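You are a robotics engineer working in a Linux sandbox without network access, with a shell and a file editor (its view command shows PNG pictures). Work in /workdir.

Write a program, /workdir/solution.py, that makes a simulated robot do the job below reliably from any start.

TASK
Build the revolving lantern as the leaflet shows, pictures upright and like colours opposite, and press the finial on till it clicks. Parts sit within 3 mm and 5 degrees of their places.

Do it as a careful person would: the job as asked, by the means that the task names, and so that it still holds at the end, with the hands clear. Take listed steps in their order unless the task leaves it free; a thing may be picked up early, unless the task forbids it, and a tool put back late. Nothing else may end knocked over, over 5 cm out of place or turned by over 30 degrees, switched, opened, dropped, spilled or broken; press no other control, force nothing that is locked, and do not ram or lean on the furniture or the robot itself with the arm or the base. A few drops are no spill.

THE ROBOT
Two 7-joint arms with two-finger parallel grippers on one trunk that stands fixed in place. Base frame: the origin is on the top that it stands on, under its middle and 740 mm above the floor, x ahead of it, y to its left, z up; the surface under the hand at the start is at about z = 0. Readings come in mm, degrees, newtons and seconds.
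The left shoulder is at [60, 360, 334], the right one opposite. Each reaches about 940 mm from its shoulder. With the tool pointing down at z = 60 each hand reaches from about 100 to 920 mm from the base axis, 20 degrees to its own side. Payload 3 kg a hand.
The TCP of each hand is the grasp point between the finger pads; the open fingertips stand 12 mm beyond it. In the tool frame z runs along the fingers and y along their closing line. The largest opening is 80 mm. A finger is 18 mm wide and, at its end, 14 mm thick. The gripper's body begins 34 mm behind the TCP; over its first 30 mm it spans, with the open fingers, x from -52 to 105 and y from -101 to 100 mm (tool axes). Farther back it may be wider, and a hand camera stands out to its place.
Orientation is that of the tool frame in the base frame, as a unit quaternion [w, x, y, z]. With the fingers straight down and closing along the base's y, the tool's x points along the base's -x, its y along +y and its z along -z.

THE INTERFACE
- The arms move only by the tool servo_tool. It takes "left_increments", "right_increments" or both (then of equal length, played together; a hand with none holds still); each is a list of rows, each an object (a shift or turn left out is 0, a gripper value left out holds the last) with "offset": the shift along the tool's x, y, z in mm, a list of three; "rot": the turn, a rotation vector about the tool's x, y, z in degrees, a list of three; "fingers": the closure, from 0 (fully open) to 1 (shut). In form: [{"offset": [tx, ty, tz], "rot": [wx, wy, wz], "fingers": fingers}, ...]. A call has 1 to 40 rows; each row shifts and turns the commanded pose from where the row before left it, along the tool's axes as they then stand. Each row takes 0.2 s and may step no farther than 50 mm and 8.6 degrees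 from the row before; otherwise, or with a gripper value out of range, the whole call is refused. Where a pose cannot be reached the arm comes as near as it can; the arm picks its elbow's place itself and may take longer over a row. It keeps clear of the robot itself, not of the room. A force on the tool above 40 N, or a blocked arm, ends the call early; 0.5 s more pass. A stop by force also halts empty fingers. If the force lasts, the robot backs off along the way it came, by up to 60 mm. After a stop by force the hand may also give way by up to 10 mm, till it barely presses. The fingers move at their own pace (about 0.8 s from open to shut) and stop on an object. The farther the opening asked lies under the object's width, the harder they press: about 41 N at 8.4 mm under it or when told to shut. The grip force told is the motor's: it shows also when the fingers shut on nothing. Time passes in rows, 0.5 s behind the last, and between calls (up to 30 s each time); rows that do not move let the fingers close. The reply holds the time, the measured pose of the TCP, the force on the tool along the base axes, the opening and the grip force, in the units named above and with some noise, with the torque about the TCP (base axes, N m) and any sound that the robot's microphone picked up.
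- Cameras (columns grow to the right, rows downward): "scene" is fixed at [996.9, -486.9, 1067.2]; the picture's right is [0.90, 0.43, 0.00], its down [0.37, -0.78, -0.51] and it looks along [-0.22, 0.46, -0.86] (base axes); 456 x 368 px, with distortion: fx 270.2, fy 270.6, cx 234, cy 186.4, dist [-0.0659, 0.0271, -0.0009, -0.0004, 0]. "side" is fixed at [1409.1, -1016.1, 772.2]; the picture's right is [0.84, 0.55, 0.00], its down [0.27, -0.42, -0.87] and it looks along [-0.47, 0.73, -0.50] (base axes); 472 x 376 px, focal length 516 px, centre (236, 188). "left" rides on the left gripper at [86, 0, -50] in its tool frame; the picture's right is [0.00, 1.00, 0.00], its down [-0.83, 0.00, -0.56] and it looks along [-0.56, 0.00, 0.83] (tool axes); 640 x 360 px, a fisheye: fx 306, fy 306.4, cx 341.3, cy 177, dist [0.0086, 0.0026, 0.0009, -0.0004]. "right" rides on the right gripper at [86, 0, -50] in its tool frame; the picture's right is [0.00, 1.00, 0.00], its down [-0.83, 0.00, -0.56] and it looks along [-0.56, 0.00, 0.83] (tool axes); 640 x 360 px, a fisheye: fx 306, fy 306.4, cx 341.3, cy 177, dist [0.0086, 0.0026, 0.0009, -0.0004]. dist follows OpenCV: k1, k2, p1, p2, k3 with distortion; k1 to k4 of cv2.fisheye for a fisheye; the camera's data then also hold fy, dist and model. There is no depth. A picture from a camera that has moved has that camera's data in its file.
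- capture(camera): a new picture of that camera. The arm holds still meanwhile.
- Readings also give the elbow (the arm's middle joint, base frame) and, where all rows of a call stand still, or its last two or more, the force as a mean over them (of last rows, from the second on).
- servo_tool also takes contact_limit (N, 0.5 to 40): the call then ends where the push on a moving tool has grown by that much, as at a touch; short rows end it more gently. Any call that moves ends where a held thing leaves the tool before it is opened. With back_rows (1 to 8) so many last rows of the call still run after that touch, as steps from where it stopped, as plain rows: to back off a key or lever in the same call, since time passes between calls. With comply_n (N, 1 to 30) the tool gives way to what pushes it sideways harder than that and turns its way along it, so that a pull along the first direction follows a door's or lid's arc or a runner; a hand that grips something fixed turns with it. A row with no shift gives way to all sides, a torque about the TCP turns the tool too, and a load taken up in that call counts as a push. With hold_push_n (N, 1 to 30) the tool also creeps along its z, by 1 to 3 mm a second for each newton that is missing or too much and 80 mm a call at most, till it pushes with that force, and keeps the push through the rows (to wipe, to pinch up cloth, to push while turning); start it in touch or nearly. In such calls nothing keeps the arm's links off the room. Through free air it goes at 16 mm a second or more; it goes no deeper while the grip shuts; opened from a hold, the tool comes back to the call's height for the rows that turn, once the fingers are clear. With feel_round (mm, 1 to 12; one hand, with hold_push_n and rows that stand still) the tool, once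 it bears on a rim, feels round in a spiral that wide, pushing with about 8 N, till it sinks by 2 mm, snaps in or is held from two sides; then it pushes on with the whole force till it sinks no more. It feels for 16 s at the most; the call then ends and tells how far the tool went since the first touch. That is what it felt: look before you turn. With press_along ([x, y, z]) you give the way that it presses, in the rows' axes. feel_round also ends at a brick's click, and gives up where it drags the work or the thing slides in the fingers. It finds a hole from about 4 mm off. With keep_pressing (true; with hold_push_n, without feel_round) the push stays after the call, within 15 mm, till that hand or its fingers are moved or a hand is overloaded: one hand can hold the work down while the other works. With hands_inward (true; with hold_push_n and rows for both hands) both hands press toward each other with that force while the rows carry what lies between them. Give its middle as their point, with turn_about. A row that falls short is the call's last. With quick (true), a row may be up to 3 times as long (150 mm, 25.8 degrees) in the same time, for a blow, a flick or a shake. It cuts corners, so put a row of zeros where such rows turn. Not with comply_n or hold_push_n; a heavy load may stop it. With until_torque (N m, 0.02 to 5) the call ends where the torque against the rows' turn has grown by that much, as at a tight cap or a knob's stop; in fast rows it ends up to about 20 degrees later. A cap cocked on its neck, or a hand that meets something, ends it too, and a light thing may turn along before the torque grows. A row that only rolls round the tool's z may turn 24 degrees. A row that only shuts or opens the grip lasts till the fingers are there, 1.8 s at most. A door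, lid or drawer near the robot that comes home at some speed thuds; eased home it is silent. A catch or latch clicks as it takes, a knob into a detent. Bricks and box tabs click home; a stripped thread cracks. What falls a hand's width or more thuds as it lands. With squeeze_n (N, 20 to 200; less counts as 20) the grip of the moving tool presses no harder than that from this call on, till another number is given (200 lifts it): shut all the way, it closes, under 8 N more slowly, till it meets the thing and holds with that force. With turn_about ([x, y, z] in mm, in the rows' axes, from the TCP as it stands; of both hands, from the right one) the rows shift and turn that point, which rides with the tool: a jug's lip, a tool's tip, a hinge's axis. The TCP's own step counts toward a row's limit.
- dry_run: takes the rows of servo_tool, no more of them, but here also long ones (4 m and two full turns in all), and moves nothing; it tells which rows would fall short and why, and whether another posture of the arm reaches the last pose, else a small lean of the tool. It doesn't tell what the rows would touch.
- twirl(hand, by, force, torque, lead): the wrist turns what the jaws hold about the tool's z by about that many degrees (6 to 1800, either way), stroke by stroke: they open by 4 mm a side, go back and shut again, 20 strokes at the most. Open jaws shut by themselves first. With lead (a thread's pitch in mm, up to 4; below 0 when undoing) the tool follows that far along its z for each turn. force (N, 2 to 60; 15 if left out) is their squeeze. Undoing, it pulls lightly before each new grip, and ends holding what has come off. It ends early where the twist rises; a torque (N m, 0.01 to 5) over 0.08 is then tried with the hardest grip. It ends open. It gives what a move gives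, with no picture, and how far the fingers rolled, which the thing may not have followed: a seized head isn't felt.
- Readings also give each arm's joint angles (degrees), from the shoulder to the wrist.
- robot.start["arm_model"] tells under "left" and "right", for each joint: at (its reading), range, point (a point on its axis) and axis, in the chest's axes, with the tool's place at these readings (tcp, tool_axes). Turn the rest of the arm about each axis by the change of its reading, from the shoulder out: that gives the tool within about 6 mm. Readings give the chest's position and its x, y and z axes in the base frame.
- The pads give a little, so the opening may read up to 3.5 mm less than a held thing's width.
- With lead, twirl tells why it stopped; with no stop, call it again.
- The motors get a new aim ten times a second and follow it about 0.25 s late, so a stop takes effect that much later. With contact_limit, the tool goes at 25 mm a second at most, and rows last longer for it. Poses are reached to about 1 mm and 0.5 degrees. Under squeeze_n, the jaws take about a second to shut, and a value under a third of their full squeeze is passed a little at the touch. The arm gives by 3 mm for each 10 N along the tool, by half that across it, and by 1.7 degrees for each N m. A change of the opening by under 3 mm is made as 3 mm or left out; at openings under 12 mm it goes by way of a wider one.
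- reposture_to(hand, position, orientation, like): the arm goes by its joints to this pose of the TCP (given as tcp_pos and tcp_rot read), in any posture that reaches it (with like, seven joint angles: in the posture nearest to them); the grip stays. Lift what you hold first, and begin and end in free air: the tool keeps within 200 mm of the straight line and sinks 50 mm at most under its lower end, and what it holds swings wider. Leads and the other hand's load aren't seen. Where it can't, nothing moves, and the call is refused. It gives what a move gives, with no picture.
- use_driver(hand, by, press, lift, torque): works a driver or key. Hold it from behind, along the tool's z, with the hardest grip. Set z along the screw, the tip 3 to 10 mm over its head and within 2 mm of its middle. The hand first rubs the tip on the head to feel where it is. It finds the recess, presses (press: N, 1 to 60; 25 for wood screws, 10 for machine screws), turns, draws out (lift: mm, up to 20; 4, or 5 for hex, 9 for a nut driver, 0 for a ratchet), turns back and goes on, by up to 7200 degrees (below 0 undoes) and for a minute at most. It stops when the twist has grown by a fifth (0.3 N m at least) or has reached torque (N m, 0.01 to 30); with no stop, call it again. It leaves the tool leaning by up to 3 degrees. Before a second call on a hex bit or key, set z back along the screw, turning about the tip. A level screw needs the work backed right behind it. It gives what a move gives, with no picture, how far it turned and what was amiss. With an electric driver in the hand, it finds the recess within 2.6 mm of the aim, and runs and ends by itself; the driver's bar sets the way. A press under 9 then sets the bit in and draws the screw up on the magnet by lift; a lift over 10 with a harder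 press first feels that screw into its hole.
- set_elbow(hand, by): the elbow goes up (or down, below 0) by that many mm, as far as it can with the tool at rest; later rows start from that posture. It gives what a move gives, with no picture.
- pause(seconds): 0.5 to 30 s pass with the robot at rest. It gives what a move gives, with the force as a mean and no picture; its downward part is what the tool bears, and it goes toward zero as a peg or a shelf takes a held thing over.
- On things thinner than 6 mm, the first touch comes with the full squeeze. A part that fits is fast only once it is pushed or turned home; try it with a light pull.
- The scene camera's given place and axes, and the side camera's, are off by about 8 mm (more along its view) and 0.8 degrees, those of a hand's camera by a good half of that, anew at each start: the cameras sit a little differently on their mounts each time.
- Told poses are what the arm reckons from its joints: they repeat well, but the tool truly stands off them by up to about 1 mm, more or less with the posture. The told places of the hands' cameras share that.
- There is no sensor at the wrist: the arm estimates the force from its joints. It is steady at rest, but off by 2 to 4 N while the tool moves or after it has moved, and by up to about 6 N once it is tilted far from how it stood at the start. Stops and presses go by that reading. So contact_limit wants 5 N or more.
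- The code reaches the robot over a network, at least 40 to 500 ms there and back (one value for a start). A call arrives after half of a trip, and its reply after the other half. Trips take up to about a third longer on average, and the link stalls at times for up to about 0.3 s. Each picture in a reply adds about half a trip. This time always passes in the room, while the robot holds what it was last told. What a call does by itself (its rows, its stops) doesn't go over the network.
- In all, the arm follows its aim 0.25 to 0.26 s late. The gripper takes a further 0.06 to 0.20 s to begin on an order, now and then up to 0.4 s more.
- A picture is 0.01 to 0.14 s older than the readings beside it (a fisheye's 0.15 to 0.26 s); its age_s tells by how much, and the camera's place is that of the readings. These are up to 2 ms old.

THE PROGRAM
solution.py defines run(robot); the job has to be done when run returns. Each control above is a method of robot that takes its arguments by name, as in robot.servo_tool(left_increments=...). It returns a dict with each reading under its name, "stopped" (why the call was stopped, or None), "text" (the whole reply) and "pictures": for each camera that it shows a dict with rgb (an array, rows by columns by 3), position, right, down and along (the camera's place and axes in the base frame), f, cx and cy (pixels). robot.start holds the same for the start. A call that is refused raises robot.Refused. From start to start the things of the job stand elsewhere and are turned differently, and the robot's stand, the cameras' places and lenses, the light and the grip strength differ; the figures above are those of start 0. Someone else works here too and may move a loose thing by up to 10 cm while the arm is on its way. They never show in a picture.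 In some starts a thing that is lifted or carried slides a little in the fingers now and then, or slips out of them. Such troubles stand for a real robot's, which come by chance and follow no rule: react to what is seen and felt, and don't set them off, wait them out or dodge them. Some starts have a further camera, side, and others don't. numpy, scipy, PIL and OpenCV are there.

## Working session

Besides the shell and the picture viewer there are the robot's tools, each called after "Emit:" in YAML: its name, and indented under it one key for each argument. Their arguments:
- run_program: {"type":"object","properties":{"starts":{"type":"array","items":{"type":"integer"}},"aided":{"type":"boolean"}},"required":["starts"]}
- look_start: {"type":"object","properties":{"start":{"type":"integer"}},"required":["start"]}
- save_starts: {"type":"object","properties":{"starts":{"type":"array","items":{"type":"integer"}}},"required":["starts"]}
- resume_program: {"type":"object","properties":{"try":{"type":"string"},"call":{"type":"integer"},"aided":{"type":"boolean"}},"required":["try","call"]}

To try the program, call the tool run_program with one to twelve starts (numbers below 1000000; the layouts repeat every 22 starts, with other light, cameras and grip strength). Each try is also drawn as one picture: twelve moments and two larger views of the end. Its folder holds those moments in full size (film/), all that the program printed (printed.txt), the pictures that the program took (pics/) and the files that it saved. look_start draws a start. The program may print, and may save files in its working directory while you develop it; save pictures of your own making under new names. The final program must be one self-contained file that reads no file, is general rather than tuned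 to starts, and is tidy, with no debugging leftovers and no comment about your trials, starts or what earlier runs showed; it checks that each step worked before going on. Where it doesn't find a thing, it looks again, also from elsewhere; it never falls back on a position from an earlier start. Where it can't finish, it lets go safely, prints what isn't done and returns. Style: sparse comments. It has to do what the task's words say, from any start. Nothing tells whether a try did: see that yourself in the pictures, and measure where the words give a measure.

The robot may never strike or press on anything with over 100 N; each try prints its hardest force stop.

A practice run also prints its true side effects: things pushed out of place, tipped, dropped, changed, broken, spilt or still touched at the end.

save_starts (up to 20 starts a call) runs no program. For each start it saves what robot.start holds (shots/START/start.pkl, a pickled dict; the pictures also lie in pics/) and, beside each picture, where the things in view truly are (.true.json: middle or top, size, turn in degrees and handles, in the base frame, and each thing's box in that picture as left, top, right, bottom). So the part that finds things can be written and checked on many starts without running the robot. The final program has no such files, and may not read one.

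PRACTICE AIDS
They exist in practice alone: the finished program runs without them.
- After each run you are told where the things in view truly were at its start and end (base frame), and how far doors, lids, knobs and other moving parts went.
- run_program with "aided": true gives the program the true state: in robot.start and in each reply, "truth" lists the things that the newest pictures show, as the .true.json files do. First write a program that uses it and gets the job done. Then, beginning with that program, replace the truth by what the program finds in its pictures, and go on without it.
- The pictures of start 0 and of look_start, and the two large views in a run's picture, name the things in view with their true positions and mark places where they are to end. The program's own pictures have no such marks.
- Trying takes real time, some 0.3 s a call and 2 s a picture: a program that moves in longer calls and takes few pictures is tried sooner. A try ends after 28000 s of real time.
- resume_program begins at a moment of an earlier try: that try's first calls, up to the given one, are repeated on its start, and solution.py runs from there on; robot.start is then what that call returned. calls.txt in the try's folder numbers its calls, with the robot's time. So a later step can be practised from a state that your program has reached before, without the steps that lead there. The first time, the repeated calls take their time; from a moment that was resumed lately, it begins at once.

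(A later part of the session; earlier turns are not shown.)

```bash
cd /workdir; cat src/a_geom.py src/b_arm.py src/c_parts.py src/d_view.py
```

```text
"""Builds the revolving lantern with two arms and their hand cameras (mm, degrees, base frame)."""
import itertools
from collections import namedtuple

import cv2
import numpy as np
from scipy.optimize import least_squares
from scipy.spatial.transform import Rotation

HANDS = ('right', 'left')
OTHER = {'right': 'left', 'left': 'right'}
UP = np.array([0., 0., 1.])


class Failed(Exception):
    """A step could not be done."""


# ---------------------------------------------------------------- poses

def pose(x=0., y=0., z=0., yaw=0., pitch=0., roll=0.):
    T = np.eye(4)
    T[:3, :3] = Rotation.from_euler('ZYX', [yaw, pitch, roll], degrees=True).as_matrix()
    T[:3, 3] = x, y, z
    return T


def twist(d):
    T = np.eye(4)
    T[:3, :3] = Rotation.from_rotvec(d[3:], degrees=True).as_matrix()
    T[:3, 3] = d[:3]
    return T


def moved(T, shift):
    T = np.array(T)
    T[..., :3, 3] += shift
    return T


def apply(T, points):
    return np.asarray(points, float) @ T[:3, :3].T + T[:3, 3]


def inv(T):
    return np.linalg.inv(T)


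def unit(v):
    return v / (np.linalg.norm(v, axis=-1, keepdims=True) + 1e-12)


def dot(a, b):
    return (a * b).sum(-1)


def yaw_of(T):
    return np.degrees(np.arctan2(T[1, 0], T[0, 0]))


def lean_of(T):
    return np.degrees(np.arccos(np.clip(T[2, 2], -1, 1)))


def rotvec(R):
    return Rotation.from_matrix(R).as_rotvec(degrees=True)


def tool_pose(point, heading, tilt=0., spin=0.):
    """Fingers leaning by tilt toward heading; with no spin the camera rides on the upper side."""
    return pose(*point, heading, 180 - tilt) @ pose(yaw=180 + spin)


# ---------------------------------------------------------------- arm model

LINKS = ((0, 0, 0), (0, 0, -90), (0, 316, 90), (82.5, 0, 90), (-82.5, 384, -90), (0, 0, 90), (88, 0, 90))
TOOL_LENGTH = 207.
STRAIGHT_ELBOW = np.arctan2(82.5, 316) + np.arctan2(82.5, 384)


class Arm:
    def __init__(self, hand, chest):
        self.hand = hand
        s = self.side = 1 if hand == 'right' else -1
        self.shoulder = np.array(chest, float) + [60, -360 * s, 0]
        self.signs = np.array([s, 1, s, -1, s, -1, s])
        self.zero = np.array([0, 0, 0, 0, 0, 180, 0])
        self.low = np.radians([-156, -92, -156, -166, -156, 10, -45 * s - 154])
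        self.high = np.radians([156, 92, 156, -35, 156, 200, -45 * s + 154])
        # Balls (x, y, z, radius) that cover the links, by the frame that they ride on.
        self.link_balls = {
            2: [(0, 0, -190, 75), (0, 0, -100, 75), (40, 0, -20, 85)],
            3: [(0, 0, 45, 75), (0, 0, -45, 75), (-70, 50, 0, 78)],
            4: [(0, 0, -275, 64), (0, 0, -228, 64), (0, 60 * s, -185, 44), (0, 80 * s, -150, 37),
                (0, 85 * s, -120, 36), (0, 85 * s, -90, 37), (0, 85 * s, -55, 44), (0, 82 * s, 0, 57),
                (0, 38 * s, 0, 57), (0, -6 * s, 0, 57)],
            7: [(0, 0, -228, 54), (0, 0, -190, 54)]}
        body = [(x, y, -46, 15) for x in (-11, 11) for y in np.linspace(-90, 90, 13)]
        body += [(0, y, -70, 27) for y in np.linspace(-79, 79, 9)]
        body += [(0, y, -90, 28) for y in np.linspace(-77, 77, 7)]
        body += [(x, y, -62, 18) for x in (-16, 16) for y in (-30, -10, 10, 30)]
        body += [(-42, y, z, 14) for y in (-8, 8) for z in (-53, -71)]
        body += [(x, y, z, 15) for x in (85, 100) for y in (-7, 7) for z in (-58, -73)]
        body += [(40, 0, -88, 20), (62, 0, -80, 20), (0, 0, -128, 50), (0, 0, -155, 50),
                 (0, -68 * s, -134, 33), (0, 65 * s, -120, 18), (0, 90 * s, -120, 18)]
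        self.body_balls = np.array(body, float)

    def from_readings(self, angles):
        return np.radians(self.zero + self.signs * np.array(angles, float))

    def to_readings(self, q):
        return ((np.degrees(q) - self.zero) * self.signs).tolist()

    def frames(self, q):
        q = np.atleast_2d(q)
        T, out = moved(np.eye(4), self.shoulder), []
        for (a, d, alpha), angle in zip(LINKS, q.T):
            turn = np.tile(np.eye(4), (len(q), 1, 1))
            turn[:, 0, 0] = turn[:, 1, 1] = np.cos(angle)
            turn[:, 1, 0] = np.sin(angle)
            turn[:, 0, 1] = -turn[:, 1, 0]
            turn[:, 2, 3] = d
            T = T @ pose(a, roll=alpha) @ turn
            out.append(T)
        return np.stack(out + [T @ pose(z=TOOL_LENGTH, yaw=180)], 1)

    def allows(self, q):
        return ((q > self.low) & (q < self.high)).all(-1)

    def solve(self, T, swivel):
        """Joints for tool poses T with the elbow swung sideways by swivel; nan where out of reach."""
        upper, fore = np.hypot(316, 82.5), np.hypot(384, 82.5)
        axis = T[:, :3, 2]
        flange = T[:, :3, 3] - TOOL_LENGTH * axis - self.shoulder
        forearm = unit(flange) - .5 * UP
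        swivel = np.radians(swivel)[:, None]
        for _ in range(12):
            wrist = flange - 88 * unit(forearm - dot(forearm, axis)[:, None] * axis)
            d = np.linalg.norm(wrist, axis=1, keepdims=True)
            u = wrist / d
            across = unit(np.cross(UP, u))
            v = np.cos(swivel) * np.cross(u, across) + np.sin(swivel) * across
            rise = np.arccos(np.clip((upper**2 + d**2 - fore**2) / (2 * upper * d), -1, 1)) + np.arctan2(82.5, 316)
            fall = np.arccos(np.clip((fore**2 + d**2 - upper**2) / (2 * fore * d), -1, 1)) + np.arctan2(82.5, 384)
            forearm = np.cos(fall) * u - np.sin(fall) * v
        z3, x3 = np.cos(rise) * u + np.sin(rise) * v, np.sin(rise) * u - np.cos(rise) * v
        back = np.where(dot(z3[:, :2], u[:, :2]) < 0, -1, 1)
        q = np.zeros((len(T), 7))
        q[:, 0] = np.arctan2(back * z3[:, 1], back * z3[:, 0])
        q[:, 1] = back * np.arccos(z3[:, 2])
        local = np.einsum('nji,nj->ni', self.frames(q)[:, 2, :3, :3], x3)
        q[:, 2] = np.arctan2(local[:, 1], local[:, 0])
        q[:, 3] = -(rise + fall)[:, 0]
        R = self.frames(q)[:, 3, :3, :3].transpose(0, 2, 1) @ T[:, :3, :3]
        q[:, 4] = np.arctan2(-R[:, 2, 2], R[:, 0, 2])
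        q[:, 5] = np.arccos(np.clip(-R[:, 1, 2], -1, 1))
        middle = (self.low[6] + self.high[6]) / 2
        q[:, 6] = (np.arctan2(R[:, 1, 1], -R[:, 1, 0]) - middle + np.pi) % (2 * np.pi) - np.pi + middle
        miss = np.linalg.norm(self.frames(q)[:, 7, :3, 3] - T[:, :3, 3], axis=1)
        q[(miss > .5) | ~self.allows(q)] = np.nan
        return q

    def follow(self, q, T, steps):
        """Joints after a straight servo move from q to the tool poses T; nan where it falls short."""
        lost = np.isnan(q[:, 0])
        q = np.where(lost[:, None], (self.low + self.high) / 2, q)
        for left in list(range(steps, 0, -1)) + [1]:
            F = self.frames(q)
            axes, tcp = F[:, :7, :3, 2], F[:, 7, :3, 3]
            J = np.concatenate([np.cross(axes, tcp[:, None] - F[:, :7, :3, 3]) / 300, axes], 2)
            turn = np.radians(rotvec(T[:, :3, :3] @ F[:, 7, :3, :3].transpose(0, 2, 1)))
            error = np.hstack([(T[:, :3, 3] - tcp) / 300, turn])[..., None] / left
            q = q + (J @ np.linalg.solve(J.transpose(0, 2, 1) @ J + 1e-5 * np.eye(6), error))[..., 0]
            lost |= ~self.allows(q)
        q[lost | (np.abs(error).max((1, 2)) > .02)] = np.nan
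        return q

    def hand_balls(self, gap):
        rows = [(x, 7, z, 6.5) for x in (-3, 3) for z in (5.5, -3)] + [(0, 11, -14, 10), (0, 15, -26, 11)]
        fingers = [(x, s * (gap / 2 + y), z, r) for x, y, z, r in rows for s in (-1, 1)]
        return np.vstack([fingers, self.body_balls])

    def balls(self, q, tool_balls=None):
        F = self.frames(q)
        parts = list(self.link_balls.items()) + ([] if tool_balls is None else [(7, tool_balls)])
        return np.concatenate([placed_balls(F[:, i], np.array(b, float)) for i, b in parts], 1)


def placed_balls(T, balls):
    centres = balls[:, :3] @ T[:, :3, :3].transpose(0, 2, 1) + T[:, None, :3, 3]
    return np.concatenate([centres, np.broadcast_to(balls[:, 3:], centres.shape[:2] + (1,))], 2)


Solid = namedtuple('Solid', 'form pose half paint')


def clearances(solids, balls, cap=60.):
    """Gap between each ball (x, y, z, radius) and the nearest solid."""
    flat = balls.reshape(-1, 4).T.astype(np.float32)
    best = np.full(flat.shape[1], cap, np.float32)
    for s in solids:
        R, origin = s.pose[:3, :3].astype(np.float32), s.pose[:3, 3:].astype(np.float32)
        d = np.abs(R.T @ (flat[:3] - origin)) - s.half[:, None].astype(np.float32)
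        near = np.flatnonzero(np.maximum(np.maximum(d[0], d[1]), d[2]) - flat[3] < best)
        r = 0 if s.form == 'box' else s.half[0]
        x, y, z = d[0, near] + r, d[1, near] + r, d[2, near]
        side = np.hypot(np.maximum(x, 0), np.maximum(y, 0)) + np.minimum(np.maximum(x, y), 0) - r
        full = np.hypot(np.maximum(side, 0), np.maximum(z, 0)) + np.minimum(np.maximum(side, z), 0)
        if s.form == 'ball':
            full = np.sqrt(x * x + y * y + (z + r)**2) - r
        best[near] = np.minimum(best[near], full - flat[3, near])
    return best.reshape(balls.shape[:-1])


def cast(solids, eye, rays):
    """Distance along each ray to each solid; inf where it misses."""
    out = np.full((len(solids), len(rays)), np.inf)
    for row, s in zip(out, solids):
        o, d = (eye - s.pose[:3, 3]) @ s.pose[:3, :3], rays @ s.pose[:3, :3] + 1e-12
        enter, leave = ((-np.sign(d) * s.half - o) / d).max(1), ((np.sign(d) * s.half - o) / d).min(1)
        if s.form != 'box':
            n = 2 if s.form == 'rod' else 3
            a, b = dot(d[:, :n], d[:, :n]), d[:, :n] @ o[:n]
            root = b * b - a * (o[:n] @ o[:n] - s.half[0]**2)
            half = np.sign(root) * np.sqrt(np.abs(root))
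            enter, leave = np.maximum(enter, (-b - half) / a), np.minimum(leave, (-b + half) / a)
        hit = (enter < leave) & (enter > 0)
        row[hit] = enter[hit]
    return out


# ---------------------------------------------------------------- parts

def box(hx, hy, z0, z1, x=0., y=0., paint=None):
    return Solid('box', pose(x, y, (z0 + z1) / 2), np.array([hx, hy, (z1 - z0) / 2]), paint)


def rod(r, z0, z1, paint=None):
    return box(r, r, z0, z1, paint=paint)._replace(form='rod')


def ball(r, z, paint=None):
    return box(r, r, z - r, z + r, paint=paint)._replace(form='ball')


def slope(x0, z0, x1, z1, half_width, paint=None):
    T = pose((x0 + x1) / 2, 0, (z0 + z1) / 2, pitch=np.degrees(np.arctan2(x1 - x0, z1 - z0)))
    return Solid('box', T, np.array([2, half_width, np.hypot(x1 - x0, z1 - z0) / 2]), paint)


CORNERS = ((53, 53), (-53, 53), (-53, -53), (53, -53))
POST_SLOTS = (-40, 0, 40, 80)
PANEL_SLOTS = (-54, -18, 18, 54)

# A part has its origin in the middle of its lowest face; the outlines of painted solids are looked for.
SHAPES = {
    'base': [box(70, 70, 0, 18, paint='red'), rod(24.5, 18, 21.8, 'red'), rod(24.5, 21.8, 22, 'gold')]
    + [box(4.5, 4.5, 18, 18.05, x, y, 'dark') for x, y in CORNERS],
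    'light': [rod(20, 0, 16.5), rod(20, 16.5, 18, 'cream'), rod(3.3, 18, 18.05, 'dark')],
    'spindle': [rod(3, 0, 81, 'wood'), rod(7, 12, 27, 'wood')],
    'drum': [rod(34, 0, 54), rod(33, 54, 54.1, 'fan'), rod(7, 54, 72, 'red')],
    'post': [box(4, 4, 0, 132, paint='wood'), box(8, 8, 11, 121, paint='wood')],
    'panel': [box(48, 2, 0, 109, paint='print'), box(48, 2, 108.9, 109.05, paint='red')],
    'frame': [box(70, 17.5, 0, 12, 0, s, 'red') for s in (-52.5, 52.5)]
    + [box(17.5, 70, 0, 12, s, 0, 'red') for s in (-52.5, 52.5)]
    + [box(4.5, 4.5, 12, 12.05, x, y, 'dark') for x, y in CORNERS],
    'roof': [box(34, 34, 0, 10), box(63, 63, 10, 12, paint='green'), box(50, 50, 12, 19, paint='green'),
             box(31, 31, 19, 29, paint='green'), box(13, 13, 36, 54, paint='red'), rod(3, 54, 62, 'gold')],
    'finial': [ball(10.5, 9.5, 'wood'), ball(6.5, 23.5, 'wood')],
    'post stand': [box(100, 30, 0, 18, paint='wood')],
    'panel stand': [box(45, 75, 0, 26, paint='wood')],
    'unknown': [box(260, 1200, 0, 270, 700)],
    'leaflet': [slope(95, 1, -55, 264, 210, 'paper'), slope(-94, 0, -57, 262, 128),
                box(96, 210, 0, 4, paint='paper')],
}


def solids_of(kind, T):
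    return [s._replace(pose=T @ s.pose) for s in SHAPES[kind]]


# ---------------------------------------------------------------- pictures

def ramp(x, start, end):
    return np.clip((x - start) / (end - start), 0, 1)


def likeness(paint, rgb):
    """How well colours, given relative to the table's grey, match a paint (0 to 1)."""
    r, g, b = np.moveaxis(np.maximum(rgb, .05), -1, 0)
    warm, blue, bright = np.log(r / g), np.log(b / g), np.maximum(r, g)
    if paint == 'red':
        return ramp(warm, .4, .75) * ramp(blue, -.35, -.2) * ramp(bright, .3, .45)
    if paint == 'green':
        return ramp(warm, -.15, -.35)
    if paint in ('wood', 'gold', 'fan'):
        return ramp(blue, -.1, -.22) * ramp(warm, 0, .08) * ramp(warm, .8, .55)
    if paint == 'cream':
        return ramp(bright, 1.15, 1.4) * ramp(blue, -.02, -.06) * ramp(warm, .2, .1)
    if paint == 'white':
        return ramp(np.minimum(g, b), .85, 1.3)
    if paint == 'dark':
        return ramp(bright, .95, .65)
    if paint == 'print':
        return np.maximum(ramp(warm, .25, .4), ramp(blue, -.5, -.65))
    return ramp(np.hypot(warm, blue), .2, .1) * ramp(bright, .5, .7)


class View:
    """A picture from a hand's fisheye camera."""

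    def __init__(self, picture, hand, tool, gap):
        self.hand, self.tool, self.rgb = hand, tool, picture['rgb']
        self.told = np.eye(4)
        self.told[:3, :3] = Rotation.from_matrix(
            np.array([picture['right'], picture['down'], picture['along']], float).T).as_matrix()
        self.told[:3, 3] = picture['position']
        self.pose = self.told
        self.focal = np.array([picture['f'], picture.get('fy', picture['f'])])
        self.centre = np.array([picture['cx'], picture['cy']])
        self.lens = np.r_[picture['dist'][3::-1], 1]
        self.size = np.array(self.rgb.shape[1::-1])
        self.fingers = [s._replace(pose=tool @ s.pose) for y in (-1, 1) for s in (
            box(9.5, 8, -8, 13, 0, y * (gap / 2 + 7.5)), box(11, 14, -36, -8, 0, y * (gap / 2 + 15)))]
        self.image, self.maps = None, {}

    @property
    def eye(self):
        return self.pose[:3, 3]

    def project(self, points):
        X = (points - self.eye) @ self.pose[:3, :3]
        r = np.hypot(X[..., 0], X[..., 1]) + 1e-9
        angle = np.minimum(np.arctan2(r, X[..., 2]), 1.5)
        return X[..., :2] * (angle * np.polyval(self.lens, angle**2) / r)[..., None] * self.focal + self.centre

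    def local_rays(self, pixels):
        x = (pixels - self.centre) / self.focal
        angle = radius = np.linalg.norm(x, axis=-1) + 1e-9
        for _ in range(4):
            angle = radius / np.polyval(self.lens, angle**2)
        return np.concatenate([x * (np.sin(angle) / radius)[..., None], np.cos(angle)[..., None]], -1)

    def rays(self, pixels):
        return self.local_rays(pixels) @ self.pose[:3, :3].T

    def shows(self, pixels, margin=3):
        inside = ((pixels > margin) & (pixels < self.size - 1 - margin)).all(-1)
        return inside & (np.linalg.norm((pixels - self.centre) / self.focal, axis=-1) < 1.04)

    def sees(self, points, solids=(), slack=3.):
        distance = np.linalg.norm(points - self.eye, axis=1)
        first = cast(self.fingers + list(solids), self.eye, unit(points - self.eye)).min(0)
        return self.shows(self.project(points)) & (first > distance - slack)

    def read(self, image, pixels):
        pixels = pixels.astype(np.float32)
        return cv2.remap(image, pixels[..., 0], pixels[..., 1], cv2.INTER_LINEAR, borderMode=cv2.BORDER_REPLICATE)

    def colours(self, points):
        return self.read(self.image, self.project(points)[None])[0]

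    def balance(self, grey):
        """Scales the colours by the table's grey, or by the one given if too little of the table shows."""
        table = grid(np.arange(660, 930, 10), np.arange(-550, 450, 10), [0])
        pixels = self.project(table)
        seen = self.read(self.rgb, pixels[None])[0][self.sees(table)].astype(float)
        seen = seen[np.ptp(seen, axis=1) < .2 * seen.max(1)]
        if len(seen) > 150:
            grey = np.median(seen, 0)
        self.image = cv2.GaussianBlur((self.rgb / grey).astype(np.float32), (0, 0), .6)
        return grey

    def map(self, paint):
        if paint not in self.maps:
            self.maps[paint] = likeness(paint, self.image).astype(np.float32)
        return self.maps[paint]


def grid(*axes):
    return np.array(list(itertools.product(*axes)), float)


def ray_miss(p1, r1, p2, r2):
    """How far two rays pass each other (about in pixels), and how far along each they do."""
    n = np.cross(r1, r2)
    square, apart = dot(n, n) + 1e-12, p2 - p1
    d1, d2 = dot(np.cross(apart, r2), n) / square, dot(np.cross(apart, r1), n) / square
    return 300 * dot(apart, n) / np.sqrt(square) / np.hypot(d1, d2), d1, d2


def calibrate(views):
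    """How each camera really sits on its hand, from the features that the views share."""
    sift, features = cv2.SIFT_create(contrastThreshold=.015, enable_precise_upscale=True), []
    for v in views:
        points, marks = sift.detectAndCompute(cv2.cvtColor(v.rgb, cv2.COLOR_RGB2GRAY), None)
        small = np.array([p.size < 8 for p in points])
        features.append((v.local_rays(np.array([p.pt for p in points])[small]),
                         np.sqrt(marks / marks.sum(1, keepdims=True))[small]))
    told, pairs = np.array([v.told for v in views]), []
    for i, j in itertools.combinations(range(len(views)), 2):
        (a, marks_a), (b, marks_b) = features[i], features[j]
        unlike = np.sqrt(np.maximum(0, 2 - 2 * marks_a @ marks_b.T))
        m, n = np.nonzero(unlike < .6)
        miss, d1, d2 = ray_miss(told[i, :3, 3], a[m] @ told[i, :3, :3].T, told[j, :3, 3], b[n] @ told[j, :3, :3].T)
        off = (np.abs(miss) > 8) | (np.minimum(d1, d2) < 120)
        unlike[m[off], n[off]] = 2
        best, (first, second) = unlike.argmin(1), np.partition(unlike, 1, 1)[:, :2].T
        sure = (first < .45) & (first < .75 * second) & (unlike.argmin(0)[best] == np.arange(len(a)))
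        pairs += [(i, j, *a[k], *b[best[k]]) for k in np.flatnonzero(sure)]
    pairs = np.array(pairs)
    i, j = pairs[:, :2].T.astype(int)
    hands = [HANDS.index(v.hand) for v in views]
    spread = np.array([[5, 5, 5, .5, .5, .5]] * 2 + [[.4, .4, .4, .04, .04, .04]] * len(views))

    def residuals(x, scale):
        d = x.reshape(-1, 6) * spread
        d = d[hands] + d[2:]
        eyes = told[:, :3, 3] + (told[:, :3, :3] @ d[:, :3, None])[..., 0]
        R = told[:, :3, :3] @ Rotation.from_rotvec(d[:, 3:], degrees=True).as_matrix()
        miss = ray_miss(eyes[i], np.einsum('nab,nb->na', R[i], pairs[:, 2:5]),
                        eyes[j], np.einsum('nab,nb->na', R[j], pairs[:, 5:8]))[0]
        return np.r_[np.sign(miss) * np.sqrt(np.log1p((miss / scale)**2)) * scale / .4, x]

    x = np.zeros(spread.size)
    for scale in (3, 1, .5):
        x = least_squares(residuals, x, args=(scale,), max_nfev=8).x
    return {hand: twist(d) for hand, d in zip(HANDS, x.reshape(-1, 6) * spread)}
```

```bash
cd /workdir; cat src/e_find.py src/f_fit.py src/g_scene.py src/h_plan.py src/i_body.py
```

```text
# ---------------------------------------------------------------- finding parts

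def spots(paint, weight, z, points):
    return [(paint, z, x, y, weight / len(points)) for x, y in points]


def circle(r, n=12, x=0.):
    a = np.arange(n) * 2 * np.pi / n
    return np.c_[x + r * np.cos(a), r * np.sin(a)]


def outline(hx, hy, n=5):
    t = np.linspace(-.85, .85, n)
    return np.vstack([grid(t * hx, (-hy, hy)), grid((-hx, hx), t * hy)])


# Turns to try, and the colours expected (weight over 0) or not (under 0) around a part on the table.
PROBES = {
    'base': (range(0, 90, 5), spots('red', .5, 18, outline(63, 63)) + spots('red', .5, 18, outline(30, 30, 3))
             + spots('red', -.7, 18, outline(82, 82))),
    'frame': (range(0, 90, 5), spots('red', .5, 24, outline(62, 62)) + spots('red', .5, 24, outline(43, 43))
              + spots('red', -.6, 24, outline(82, 82)) + spots('red', -.6, 24, outline(15, 15, 2))),
    'roof': (range(0, 90, 5), spots('green', .7, 12, outline(57, 57)) + spots('red', .3, 54, circle(7, 6))
             + spots('green', -.7, 12, outline(71, 71))),
    'light': ([0], spots('cream', 1, 18, np.vstack([circle(9), circle(16)])) + spots('cream', -1, 18, circle(27))),
    'drum': ([0], spots('fan', .7, 54, circle(24, 17)) + spots('red', .5, 72, circle(3, 4))
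             + spots('fan', -.5, 54, circle(41, 17))),
    'finial': (range(0, 360, 15), spots('wood', .5, 10, circle(7, 8)) + spots('wood', .5, 6, circle(3.5, 6, 13))
               + spots('wood', -.8, 10, circle(28, 16, 4)) + spots('wood', -.4, 10, circle(15, 8)[2:7])
               + spots('red', -1, 10, circle(16, 8, 4)) + spots('green', -1, 10, circle(16, 8, 4))),
    'post stand': (range(0, 360, 3), spots('wood', .7, 18, outline(94, 24, 7))
                   + spots('wood', .3, 120, grid(POST_SLOTS, [0])) + spots('wood', -.7, 18, outline(110, 40, 7))),
    'panel stand': (range(0, 180, 4), spots('print', .4, 110, grid((-40, -20, 0, 20, 40), PANEL_SLOTS))
                    + spots('print', .6, 54, grid((-40, -20, 0, 20, 40), PANEL_SLOTS))
                    + spots('print', -.7, 110, outline(60, 68)) + spots('red', -.5, 18, outline(30, 36))),
    'leaflet': (np.arange(-21, 21.1, 1.5), [p for inset, weight in ((6, .5), (-6, -.5)) for p in
                spots('white', weight, 2, grid([96 - inset], np.linspace(-200, 200, 21)))
                + spots('white', weight, 2, grid(range(-10, 91, 10), (inset - 210, 210 - inset)))]),
}


class Maps:
    """Several views laid over each other on level planes."""
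    CELL, MARGIN = 2, 130

    def __init__(self, views, solids, x_range=(440, 960), y_range=(-720, 1000)):
        self.views, self.layers, self.planes = views, {}, {}
        self.xs, self.ys = (np.arange(*r, self.CELL, dtype=np.float32) for r in (x_range, y_range))
        self.depths = []
        for v in views:
            pixels = np.stack(np.meshgrid(*(np.arange(0, n + 4, 4.) for n in v.size)), -1)
            depth = cast(v.fingers + solids, v.eye, v.rays(pixels.reshape(-1, 2))).min(0).reshape(pixels.shape[:2])
            self.depths.append(np.where(v.shows(pixels), np.minimum(depth, 650), 0).astype(np.float32))

    def layer(self, paint, z):
        if z not in self.planes:
            points = np.stack(np.meshgrid(self.xs, self.ys, [z]), -1)[:, :, 0]
            self.planes[z] = []
            for v, depth in zip(self.views, self.depths):
                pixels, distance = v.project(points).astype(np.float32), np.linalg.norm(points - v.eye, axis=-1)
                weight = (v.read(depth, pixels / 4) > distance - 5) * np.minimum(300 / distance, 1)
                self.planes[z].append((pixels, weight.astype(np.float32)))
        if (paint, z) not in self.layers:
            total = sum(v.read(v.map(paint), p) * w for v, (p, w) in zip(self.views, self.planes[z]))
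            mean = total / (sum(w for _, w in self.planes[z]) + .1)
            self.layers[paint, z] = np.pad(cv2.GaussianBlur(mean, (0, 0), .8), self.MARGIN)
        return self.layers[paint, z]

    def find(self, kind, count=1, apart=40):
        """The best places for a part, as (score, pose on the table)."""
        yaws, probes = PROBES[kind]
        best = np.full((len(self.ys), len(self.xs)), -9, np.float32)
        turn = np.zeros_like(best)
        for yaw in yaws:
            score, R = np.zeros_like(best), pose(yaw=yaw)[:2, :2]
            for paint, z, x, y, weight in probes:
                i, j = np.rint(R @ [x, y] / self.CELL).astype(int) + self.MARGIN
                score = cv2.scaleAdd(self.layer(paint, z)[j:j + len(self.ys), i:i + len(self.xs)], weight, score)
            turn[score > best] = yaw
            best = np.maximum(best, score)
        found = []
        for _ in range(count):
            j, i = np.unravel_index(best.argmax(), best.shape)
            found.append((float(best[j, i]), pose(self.xs[i], self.ys[j], 0, turn[j, i])))
            best[np.hypot(self.xs - self.xs[i], self.ys[:, None] - self.ys[j]) < apart] = -9
        return found


# ---------------------------------------------------------------- fitting outlines

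def edges(solid, eye, step):
    """Points and directions along the lines that can form a solid's outline from the eye."""
    half, e, lines = solid.half, apply(inv(solid.pose), eye), []

    def line(middle, axis):
        n = int(np.clip(2 * half[axis] / step, 0, 50))
        t = (np.arange(n)[:, None] + .5) / max(n, 1) * 2 - 1
        lines.append((middle + t * half * np.eye(3)[axis], np.tile(np.eye(3)[axis], (n, 1))))

    def ring(middle, u, v, r):
        n = int(np.clip(6.3 * r / step, 12, 90))
        c, s = circle(1, n).T[:, :, None]
        lines.append((middle + r * (c * u + s * v), c * v - s * u))

    if solid.form == 'box':
        for axis, a, b in itertools.product(range(3), (-1, 1), (-1, 1)):
            corner = np.insert([a, b], axis, 0) * half
            if (corner * (e - corner) > 0).sum() == 1:
                line(corner, axis)
    elif solid.form == 'rod':
        for z in (-half[2], half[2]):
            ring(z * UP, *np.eye(3)[:2], half[0])
        spread = np.arccos(min(1, half[0] / np.hypot(*e[:2])))
        for a in np.arctan2(e[1], e[0]) + np.array([-spread, spread]):
            line(half * [np.cos(a), np.sin(a), 0], 2)
    else:
        u, k = unit(np.cross(e, [.3, .5, .8])), half[0]**2 / (e @ e)
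        ring(k * e, u, np.cross(unit(e), u), half[0] * np.sqrt(1 - k))
    points, directions = (np.vstack(x) for x in zip(*lines or [(np.zeros((0, 3)),) * 2]))
    return apply(solid.pose, points), directions @ solid.pose[:3, :3].T


def visible_outline(view, own, others):
    """Where a part's paints should end in a view: points, pixels, outward normals and paints."""
    step = max(1., np.linalg.norm(own[0].pose[:3, 3] - view.eye) / 100)
    pieces = [edges(s, view.eye, step) + (s.paint,) for s in own if s.paint]
    points, directions = (np.vstack([p[i] for p in pieces]) for i in (0, 1))
    paints = np.concatenate([[p[2]] * len(p[0]) for p in pieces])
    pixels = view.project(points)
    normals = unit(view.project(points + .1 * directions) - pixels) @ [[0, 1], [-1, 0]]
    keep = view.shows(pixels, 6)
    points, pixels, normals, paints = points[keep], pixels[keep], normals[keep], paints[keep]
    solids = own + view.fingers + others
    labels = np.array([s.paint or '' for s in own] + [''] * (len(solids) - len(own)))
    distance, sides = np.linalg.norm(points - view.eye, axis=1), []
    for side in (-1, 1):
        hits = cast(solids, view.eye, view.rays(pixels + side * 1.2 * normals))
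        depth = hits.min(0) - distance
        sides.append(((labels[hits.argmin(0)] == paints) & np.isfinite(depth), depth, hits[len(own):].min(0) - distance))
    (in_a, depth_a, other_a), (in_b, depth_b, other_b) = sides
    keep = (in_a != in_b) & (np.abs(np.where(in_a, depth_a, depth_b)) < 12) & (np.minimum(other_a, other_b) > -4)
    keep &= np.where(in_a, depth_b, depth_a) > -6
    return points[keep], pixels[keep], (normals * np.where(in_a, 1, -1)[:, None])[keep], paints[keep]


def trace(view, pixels, normals, paints, reach):
    """How far outward from the pixels each paint ends in the picture, and how surely."""
    steps = np.arange(-reach - 2, reach + 2.1, .5)
    lines = pixels[:, None] + steps[:, None] * normals[:, None]
    sideways = normals[:, None] @ [[0, 1], [-1, 0]]
    colours = np.mean([view.read(view.image, lines + k * sideways) for k in (-1, 0, 1)], 0)
    steep = np.linalg.norm(colours[:, 2:] - colours[:, :-2], axis=2)[:, 2:-2]
    before, peak, after = steep[:, :-2], steep[:, 1:-1], steep[:, 2:]
    gate = np.zeros_like(peak)
    for paint in set(paints):
        like = likeness(paint, colours[paints == paint])
        gate[paints == paint] = like[:, :-8] * (1 - (0 if paint == 'paper' else .9) * like[:, 8:])
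    sure = gate * ramp(peak, .01, .08) * ((peak >= before) & (peak > after))
    best = (sure * np.sqrt(peak) * np.exp(-.7 * (steps[4:-4] / reach)**2)).argmax(1)
    at = np.arange(len(pixels)), best
    between = (before[at] - after[at]) / np.minimum(before[at] - 2 * peak[at] + after[at], -1e-6) / 4
    return steps[4:-4][best] + np.clip(between, -.25, .25), sure[at]


def leverage(T, points, gradients):
    """Change of the residuals with a small twist of the frame T."""
    g = gradients @ T[:3, :3]
    return np.hstack([g, np.radians(np.cross(apply(inv(T), points), g))])


def outline_terms(view, kind, T, others, reach):
    points, pixels, normals, paints = visible_outline(view, solids_of(kind, T), others)
    if not len(points):
        return np.zeros((0, 3)), np.zeros((0, 3)), np.zeros(0), np.zeros(0)
    gradients = np.stack([dot(view.project(points + .1 * e) - pixels, normals) * 10 for e in np.eye(3)], 1)
    return (points, gradients) + trace(view, pixels, normals, paints, reach)


def robust_solve(J, offsets, sure, prior, stiffness, reach):
    """The step that explains the offsets best; outliers count less and less."""
    x = np.zeros(J.shape[1])
    for scale in np.geomspace(reach, max(.5, reach / 5), 8):
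        w = sure / (1 + ((offsets - J @ x) / scale)**2)**2
        x = np.linalg.solve(J.T * w @ J + np.diag(stiffness), J.T * w @ offsets - stiffness * prior)
    return x


def fit(views, kind, T, spread, others, pivot=None, reaches=(8, 4, 2)):
    """The pose of a part that matches its outline in the views, and the share of it that is found there.

    spread tells how far the part may be off T, as shifts and turns in the frame pivot."""
    pivot = T if pivot is None else pivot
    total, stiffness = np.zeros(7), 1 / np.r_[np.maximum(spread, 1e-3), .3]**2
    for reach in reaches:
        frame = pivot @ twist(total[:6])
        terms = [outline_terms(v, kind, frame @ inv(pivot) @ T, others, reach) for v in views]
        points, gradients, offsets, sure = (np.concatenate(x) for x in zip(*terms))
        if len(points) < 6:
            return T, 0.
        J, offsets = np.c_[leverage(frame, points, gradients), np.ones(len(points))], offsets - total[6]
        step = robust_solve(J, offsets, sure, total, stiffness, reach)
        total += step
    share = np.mean(np.minimum(1, 2 * sure) * (np.abs(offsets - J @ step) < 1))
    return pivot @ twist(total[:6]) @ inv(pivot) @ T, float(share)


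# ---------------------------------------------------------------- the scene

FINIAL_REST = pose(z=10.5, pitch=109) @ pose(z=-9.5)
ON_TABLE = np.array([6, 6, 0, 0, 0, 6.])
# How far a part that rests somewhere may be off its assumed pose (shifts, then turns).
PLAY = {'frame': [6, 6, 3, 5, 5, 6], 'light': [6, 6, 0, 0, 0, 0], 'drum': [6, 6, 0, 0, 0, 0],
        'finial': [6, 6, 0, 0, 0, 20], 'post': [.3, .3, 0, 1, 1, 1], 'spindle': [.3, .3, 0, 1, 1, 0],
        'panel': [1.5, .4, 0, 2, 0, .3], 'leaflet': [10, 20, 0, 0, 0, 2]}
LOOSE = ('base', 'frame', 'roof', 'post stand', 'panel stand', 'drum', 'light', 'finial')
SEATS = {'post stand': {'spindle': pose(-80, 0, 6), **{f'post#{i}': pose(x, 0, 7) for i, x in enumerate(POST_SLOTS)}},
         'panel stand': {f'panel#{i}': pose(0, y, 8) for i, y in enumerate(PANEL_SLOTS)}}
TABLE = box(1500, 1500, -50, 0)


def kind_of(name):
    return name.split('#')[0]


class Scene:
    """The poses of all known things by name, and what each stands in or is built on."""

    def __init__(self):
        self.poses, self.carriers = {}, {}

    def copy(self):
        scene = Scene()
        scene.poses, scene.carriers = dict(self.poses), dict(self.carriers)
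        return scene

    def riders(self, name):
        return [rider for rider, carrier in self.carriers.items() if carrier == name]

    def solids(self, but=()):
        return [s for name, T in self.poses.items() if name not in but for s in solids_of(kind_of(name), T)]

    def move(self, name, T):
        if name not in self.poses:
            for rider, seat in SEATS.get(name, {}).items():
                self.poses[rider], self.carriers[rider] = seat, name
        change = T @ inv(self.poses.get(name, np.eye(4)))
        self.poses.update({rider: change @ self.poses[rider] for rider in self.riders(name)})
        self.poses[name] = T

    def measure(self, name, views, start=None, reaches=(8, 4, 2)):
        kind, T = kind_of(name), self.poses[name] if start is None else start
        pivot = T @ inv(FINIAL_REST) if kind == 'finial' else T
        views = [v for v in views if np.linalg.norm(v.project(T[:3, 3]) - v.centre) < 400]
        if not views:
            return T, 0.
        return fit(views, kind, T, PLAY.get(kind, ON_TABLE), self.solids([name]), pivot, reaches)

    def find_leaflets(self, views):
        found = [self.measure('leaflet', views, T @ pose(yaw=facing), (12, 6, 3))
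                 for _, T in Maps(views, [], (440, 720)).find('leaflet', 8) for facing in (0, 180)]
        kept = []
        for T, share in sorted(found, key=lambda f: -f[1]):
            if share > .42 and all(abs(T[1, 3] - other[1, 3]) > 420 for other in kept):
                kept.append(T)
        self.poses.update({f'leaflet#{i}': T for i, T in enumerate(kept)})
        return len(kept)

    def find(self, kind, views, maps):
        """Puts a loose part where it fits best, apart from the other things; tells how well it does."""
        best, others = (0., None), self.solids([kind] + self.riders(kind))
        for score, T in maps.find(kind, 6 if kind == 'finial' else 2):
            if score < .4 or clearances(others, np.r_[T[:2, 3], 9, 9][None])[0] < -3:
                continue
            starts = {'frame': [T @ pose(z=12)], 'finial': [T @ FINIAL_REST, T @ pose(8, yaw=180) @ FINIAL_REST]}
            for start in starts.get(kind, [T]):
                trial = self.copy()
                trial.move(kind, start)
                found, share = trial.measure(kind, views)
                best = max(best, (share * score, found), key=lambda b: b[0])
        if best[0] > .25:
            self.move(kind, best[1])
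        return best[0]

    def refine(self, views):
        """Moves things and camera mounts together till all outlines match; returns the mounts' change."""
        names = [n for n in self.poses if kind_of(n) in ('base', 'frame', 'roof', 'post stand', 'light')]
        spread = np.r_[np.tile([2, 2, 2, .1, .1, .1], 2), np.ravel([PLAY.get(n, ON_TABLE) for n in names])]
        change = {hand: np.eye(4) for hand in HANDS}
        for reach in (3, 2):
            rows = []
            for (i, name), v in itertools.product(enumerate(names), views):
                T = self.poses[name]
                points, gradients, offsets, sure = outline_terms(v, kind_of(name), T, self.solids([name]), reach)
                J = np.zeros((len(points), len(spread) // 6, 6))
                J[:, HANDS.index(v.hand)], J[:, 2 + i] = -leverage(v.pose, points, gradients), leverage(T, points, gradients)
                rows.append((J.reshape(len(points), len(spread)), offsets, sure / 20))
            J, offsets, sure = (np.concatenate(x) for x in zip(*rows))
            steps = robust_solve(J, offsets, sure, 0, 1 / np.maximum(spread, 1e-3)**2, reach).reshape(-1, 6)
            for v in views:
                v.pose = v.pose @ twist(steps[HANDS.index(v.hand)])
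            change = {hand: change[hand] @ twist(step) for hand, step in zip(HANDS, steps)}
            for name, step in zip(names, steps[2:]):
                self.move(name, self.poses[name] @ twist(step))
        return change


# ---------------------------------------------------------------- planning

SWIVELS = np.arange(-60, 61, 15.)
FINGER_BALLS = 12


def cover(solids, radius=8.):
    """Balls that fill the given solids."""
    balls = []
    for s in solids:
        r = min(radius, max(s.half.min(), 4))
        inner = np.maximum(s.half - r, 0)
        points = grid(*(np.linspace(-h, h, int(np.ceil(h / 9)) + 1) for h in inner))
        if s.form != 'box':
            points[:, :2] *= np.minimum(1, inner[0] / (np.hypot(*points[:, :2].T) + 1e-9))[:, None]
        balls.append(np.c_[apply(s.pose, points), np.full(len(points), r)])
    return np.vstack(balls)


def rate(arm, poses, way, gap, solids, now):
    """How well the arm gets from poses + way straight to each of the poses: scores, and the joints to start in.

    A score over 0 leaves the hand and the arm clear of the solids."""
    scores, starts = np.full(len(poses), -99.), np.full((len(poses), 7), np.nan)
    index, swivel = np.repeat(np.arange(len(poses)), len(SWIVELS)), np.tile(SWIVELS, len(poses))
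    q = arm.solve(poses[index], swivel)
    reached = np.unique(index[~np.isnan(q[:, 0])])
    if not len(reached):
        return scores, starts
    way = np.broadcast_to(way, (len(poses), 3))
    steps = int(np.linalg.norm(way, axis=1).max() // 25) + 1
    gaps = np.min([clearances(solids, placed_balls(moved(poses[reached], way[reached] * t), arm.hand_balls(gap)))
                   for t in np.linspace(0, 1, steps + 1)], 0)
    room = np.full(len(poses), -99.)
    room[reached] = np.where(gaps[:, :FINGER_BALLS].min(1) > 0, 2 * gaps[:, FINGER_BALLS:].min(1), -99)
    keep = (room[index] > 0) & ~np.isnan(q[:, 0])
    if not keep.any():
        return scores, starts
    index, swivel, q = index[keep], swivel[keep], q[keep]
    start = arm.follow(q, moved(poses[index], way[index]), steps)
    keep = ~np.isnan(start[:, 0])
    index, swivel, q, start = index[keep], swivel[keep], q[keep], start[keep]
    if not keep.any():
        return scores, starts
    room = np.min([room[index]] + [clearances(solids, arm.balls(x), 30).min(1) for x in (q, start)], 0)
    bend = -np.degrees(np.maximum(q[:, 3], start[:, 3]))
    ease = np.exp(-np.abs(swivel) / 250 - np.abs(start - now).max(1) / 25) * (.4 + .6 * ramp(bend, 35, 60))
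    score = np.where(room > 0, (1 - np.exp(-room / 8)) * ease, room)
    for k in np.argsort(score):
        scores[index[k]], starts[index[k]] = score[k], start[k]
    return scores, starts


def route(arm, start, goal, tool_balls, solids, margin=14.):
    """Joint poses that lead from start to goal in straight legs, clear of the solids; None if none do."""
    def room(q):
        return clearances(solids, arm.balls(q, tool_balls), 40).min(1)

    ends = np.array([start, goal])
    end_tcp, end_room = arm.frames(ends)[:, 7, :3, 3], room(ends)

    def clear(a, b):
        q = np.linspace(a, b, int(np.abs(a - b).max() / .04) + 3)
        tcp = arm.frames(q)[:, 7, :3, 3]
        strays = np.linalg.norm(tcp - np.linspace(tcp[0], tcp[-1], len(q)), axis=1).max()
        if strays > 170 or tcp[:, 2].min() < min(tcp[0, 2], tcp[-1, 2]) - 35:
            return False
        # The margin is less near the two ends, where things may be close.
        near = np.linalg.norm(tcp[:, None] - end_tcp, axis=2) / 8 + end_room - 2
        return bool((room(q) > np.minimum(margin, near.min(1))).all())

    if clear(start, goal):
        return [goal]
    random = np.random.default_rng(0)
    share = random.choice([0, .25, .5, .75, 1], (160, 1))
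    vias = start + share * (goal - start)
    raised = moved(arm.frames(vias)[:, 7], random.normal([-10, 0, 0], 25, (160, 3))
                   + np.linspace(20, 300, 160)[:, None] * [-.3, 0, 1])
    vias = arm.follow(vias, raised, 4)
    share, vias = share[~np.isnan(vias[:, 0]), 0], vias[~np.isnan(vias[:, 0])]
    share, vias = share[room(vias) > margin], vias[room(vias) > margin]
    firsts, lasts = [], []
    for t, via in zip(share, vias):
        first, last = t < 1 and clear(start, via), t > 0 and clear(via, goal)
        if first and last:
            return [via, goal]
        for a, b in [(via, b) for b in lasts[-4:] if first] + [(a, via) for a in firsts[-4:] if last]:
            if clear(a, b):
                return [a, b, goal]
        firsts += [via] * bool(first)
        lasts += [via] * bool(last)
    return None


# ---------------------------------------------------------------- moving and looking

Load = namedtuple('Load', 'name in_hand')
# Tool poses (point, heading, tilt, spin) from which the right hand looks the table over; the left mirrors them.
SURVEY = (((700, -200, 390), 0, 0, -100), ((600, -330, 400), 0, -15, 180), ((720, -480, 380), 0, 0, 90),
          ((720, -160, 380), 10, 5, 100), ((790, -110, 340), 15, 25, 15), ((790, -430, 340), 0, 25, 0))
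PARKING = ((520, -470, 440), 0, 0, 90)


class Body:
    """The robot with what it knows of its surroundings."""

    def __init__(self, robot):
        self.robot, self.state = robot, robot.start
        self.arms = {hand: Arm(hand, self.state['chest position']) for hand in HANDS}
        self.scene = Scene()
        self.loads = dict.fromkeys(HANDS)
        self.mounts = {hand: np.eye(4) for hand in HANDS}
        self.greys = {hand: np.full(3, 128.) for hand in HANDS}

    def call(self, control, **arguments):
        self.state = getattr(self.robot, control)(**arguments)
        return self.state['stopped']

    def tool(self, hand):
        T = moved(np.eye(4), self.state[hand + '_tcp_pos'])
        T[:3, :3] = Rotation.from_quat(np.roll(self.state[hand + '_tcp_rot'], -1)).as_matrix()
        return T

    def joints(self, hand):
        return self.arms[hand].from_readings(self.state[hand + '_joint angles'])

    def gap(self, hand):
        return self.state[hand + '_finger_gap']

    def force(self, hand):
        return np.array(self.state[hand + '_ft_force'], float)

    def held(self, hand):
        return self.tool(hand) @ self.loads[hand].in_hand

    def obstacles(self, but=(), scene=None):
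        return (scene or self.scene).solids(but) + [TABLE, box(200, 900, 0, 130, 245)]

    def glide(self, hand, T, speed=150., gap=None, **options):
        """Moves the tool straight to T; tells why it stopped, if it did."""
        change = inv(self.tool(hand)) @ T
        shift, turn = change[:3, 3], rotvec(change[:3, :3])
        n = int(max(np.linalg.norm(shift) / (.2 * speed), np.linalg.norm(turn) / 6)) + 1
        rows = [{'offset': (shift @ twist(np.r_[0, 0, 0, turn * i / n])[:3, :3] / n).tolist(),
                 'rot': (turn / n).tolist()} for i in range(n)]
        if gap is not None:
            rows[0]['fingers'] = 1 - gap / 80
        for i in range(0, n, 40):
            if self.call('servo_tool', **{hand + '_increments': rows[i:i + 40]}, **options):
                return self.state['stopped']
        return None

    def nudge(self, hand, shift, speed=150., **options):
        return self.glide(hand, moved(self.tool(hand), shift), speed, **options)

    def fingers(self, hand, gap, **options):
        self.call('servo_tool', **{hand + '_increments': [{'fingers': 1 - gap / 80}]}, **options)

    def travel(self, hand, goal):
        """Takes the arm to the joint pose by a clear way."""
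        arm, load = self.arms[hand], self.loads[hand]
        balls = arm.hand_balls(self.gap(hand))
        if load:
            balls = np.vstack([balls, cover(solids_of(kind_of(load.name), load.in_hand))])
        other = OTHER[hand]
        other_balls = self.arms[other].balls(self.joints(other), [(0, -55, -50, 75), (0, 55, -50, 75), (50, 0, -60, 75)])
        solids = self.obstacles() + [ball(b[3], 0)._replace(pose=pose(*b[:3])) for b in other_balls[0]]
        legs = route(arm, self.joints(hand), goal, balls, solids) or route(arm, self.joints(hand), goal, balls, solids, 4)
        if legs is None:
            raise Failed(f'the {hand} arm finds no clear way')
        for q in legs:
            T = arm.frames(q)[0, 7]
            stopped = self.call('reposture_to', hand=hand, position=T[:3, 3].tolist(), like=arm.to_readings(q),
                                orientation=np.roll(Rotation.from_matrix(T[:3, :3]).as_quat(), 1).tolist())
            if stopped:
                raise Failed(f'the {hand} arm was stopped on its way: {stopped}')

    def posture(self, hand, point, heading, tilt, spin):
        s = self.arms[hand].side
        T = tool_pose(np.multiply(point, [1, s, 1]), heading * s, tilt, spin * s)
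        return self.arms[hand].solve(T[None], np.zeros(1))[0]

    def park(self, hand):
        q = self.posture(hand, *PARKING)
        if np.abs(q - self.joints(hand)).max() > .1:
            self.travel(hand, q)

    def look(self, hand):
        self.call('pause', seconds=.5)
        view = View(self.robot.capture(camera=hand)['pictures'][hand], hand, self.tool(hand), self.gap(hand))
        view.pose = view.told @ self.mounts[hand]
        self.greys[hand] = view.balance(self.greys[hand])
        return view

    def survey(self):
        views = []
        for hand in HANDS:
            self.park(OTHER[hand])
            for viewpoint in SURVEY:
                self.travel(hand, self.posture(hand, *viewpoint))
                views.append(self.look(hand))
        return views

    def get_bearings(self):
        """Rises clear of the table, looks it over, sets the cameras' mounts right and finds all parts."""
        for hand in HANDS:
            self.nudge(hand, UP * max(0, 420 - self.tool(hand)[2, 3]), 220, gap=80)
        self.scene.poses['unknown'] = pose()
        self.park('right')
        views = self.survey()
        del self.scene.poses['unknown']
        self.mounts = calibrate(views)
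        for v in views:
            v.pose = v.told @ self.mounts[v.hand]
        self.scene.find_leaflets(views)
        for kind in LOOSE:
            if kind in ('base', 'finial'):
                maps = Maps(views, self.scene.solids(), y_range=(-680, 640))
            if self.scene.find(kind, views, maps) < .25:
                raise Failed(f'the {kind} is nowhere to be seen')
        change = self.scene.refine(views)
        self.mounts = {hand: self.mounts[hand] @ change[hand] for hand in HANDS}
        for name in [n for n in self.scene.poses if kind_of(n) != 'leaflet']:
            self.scene.move(name, self.scene.measure(name, views, reaches=(5, 2))[0])
        return views
```

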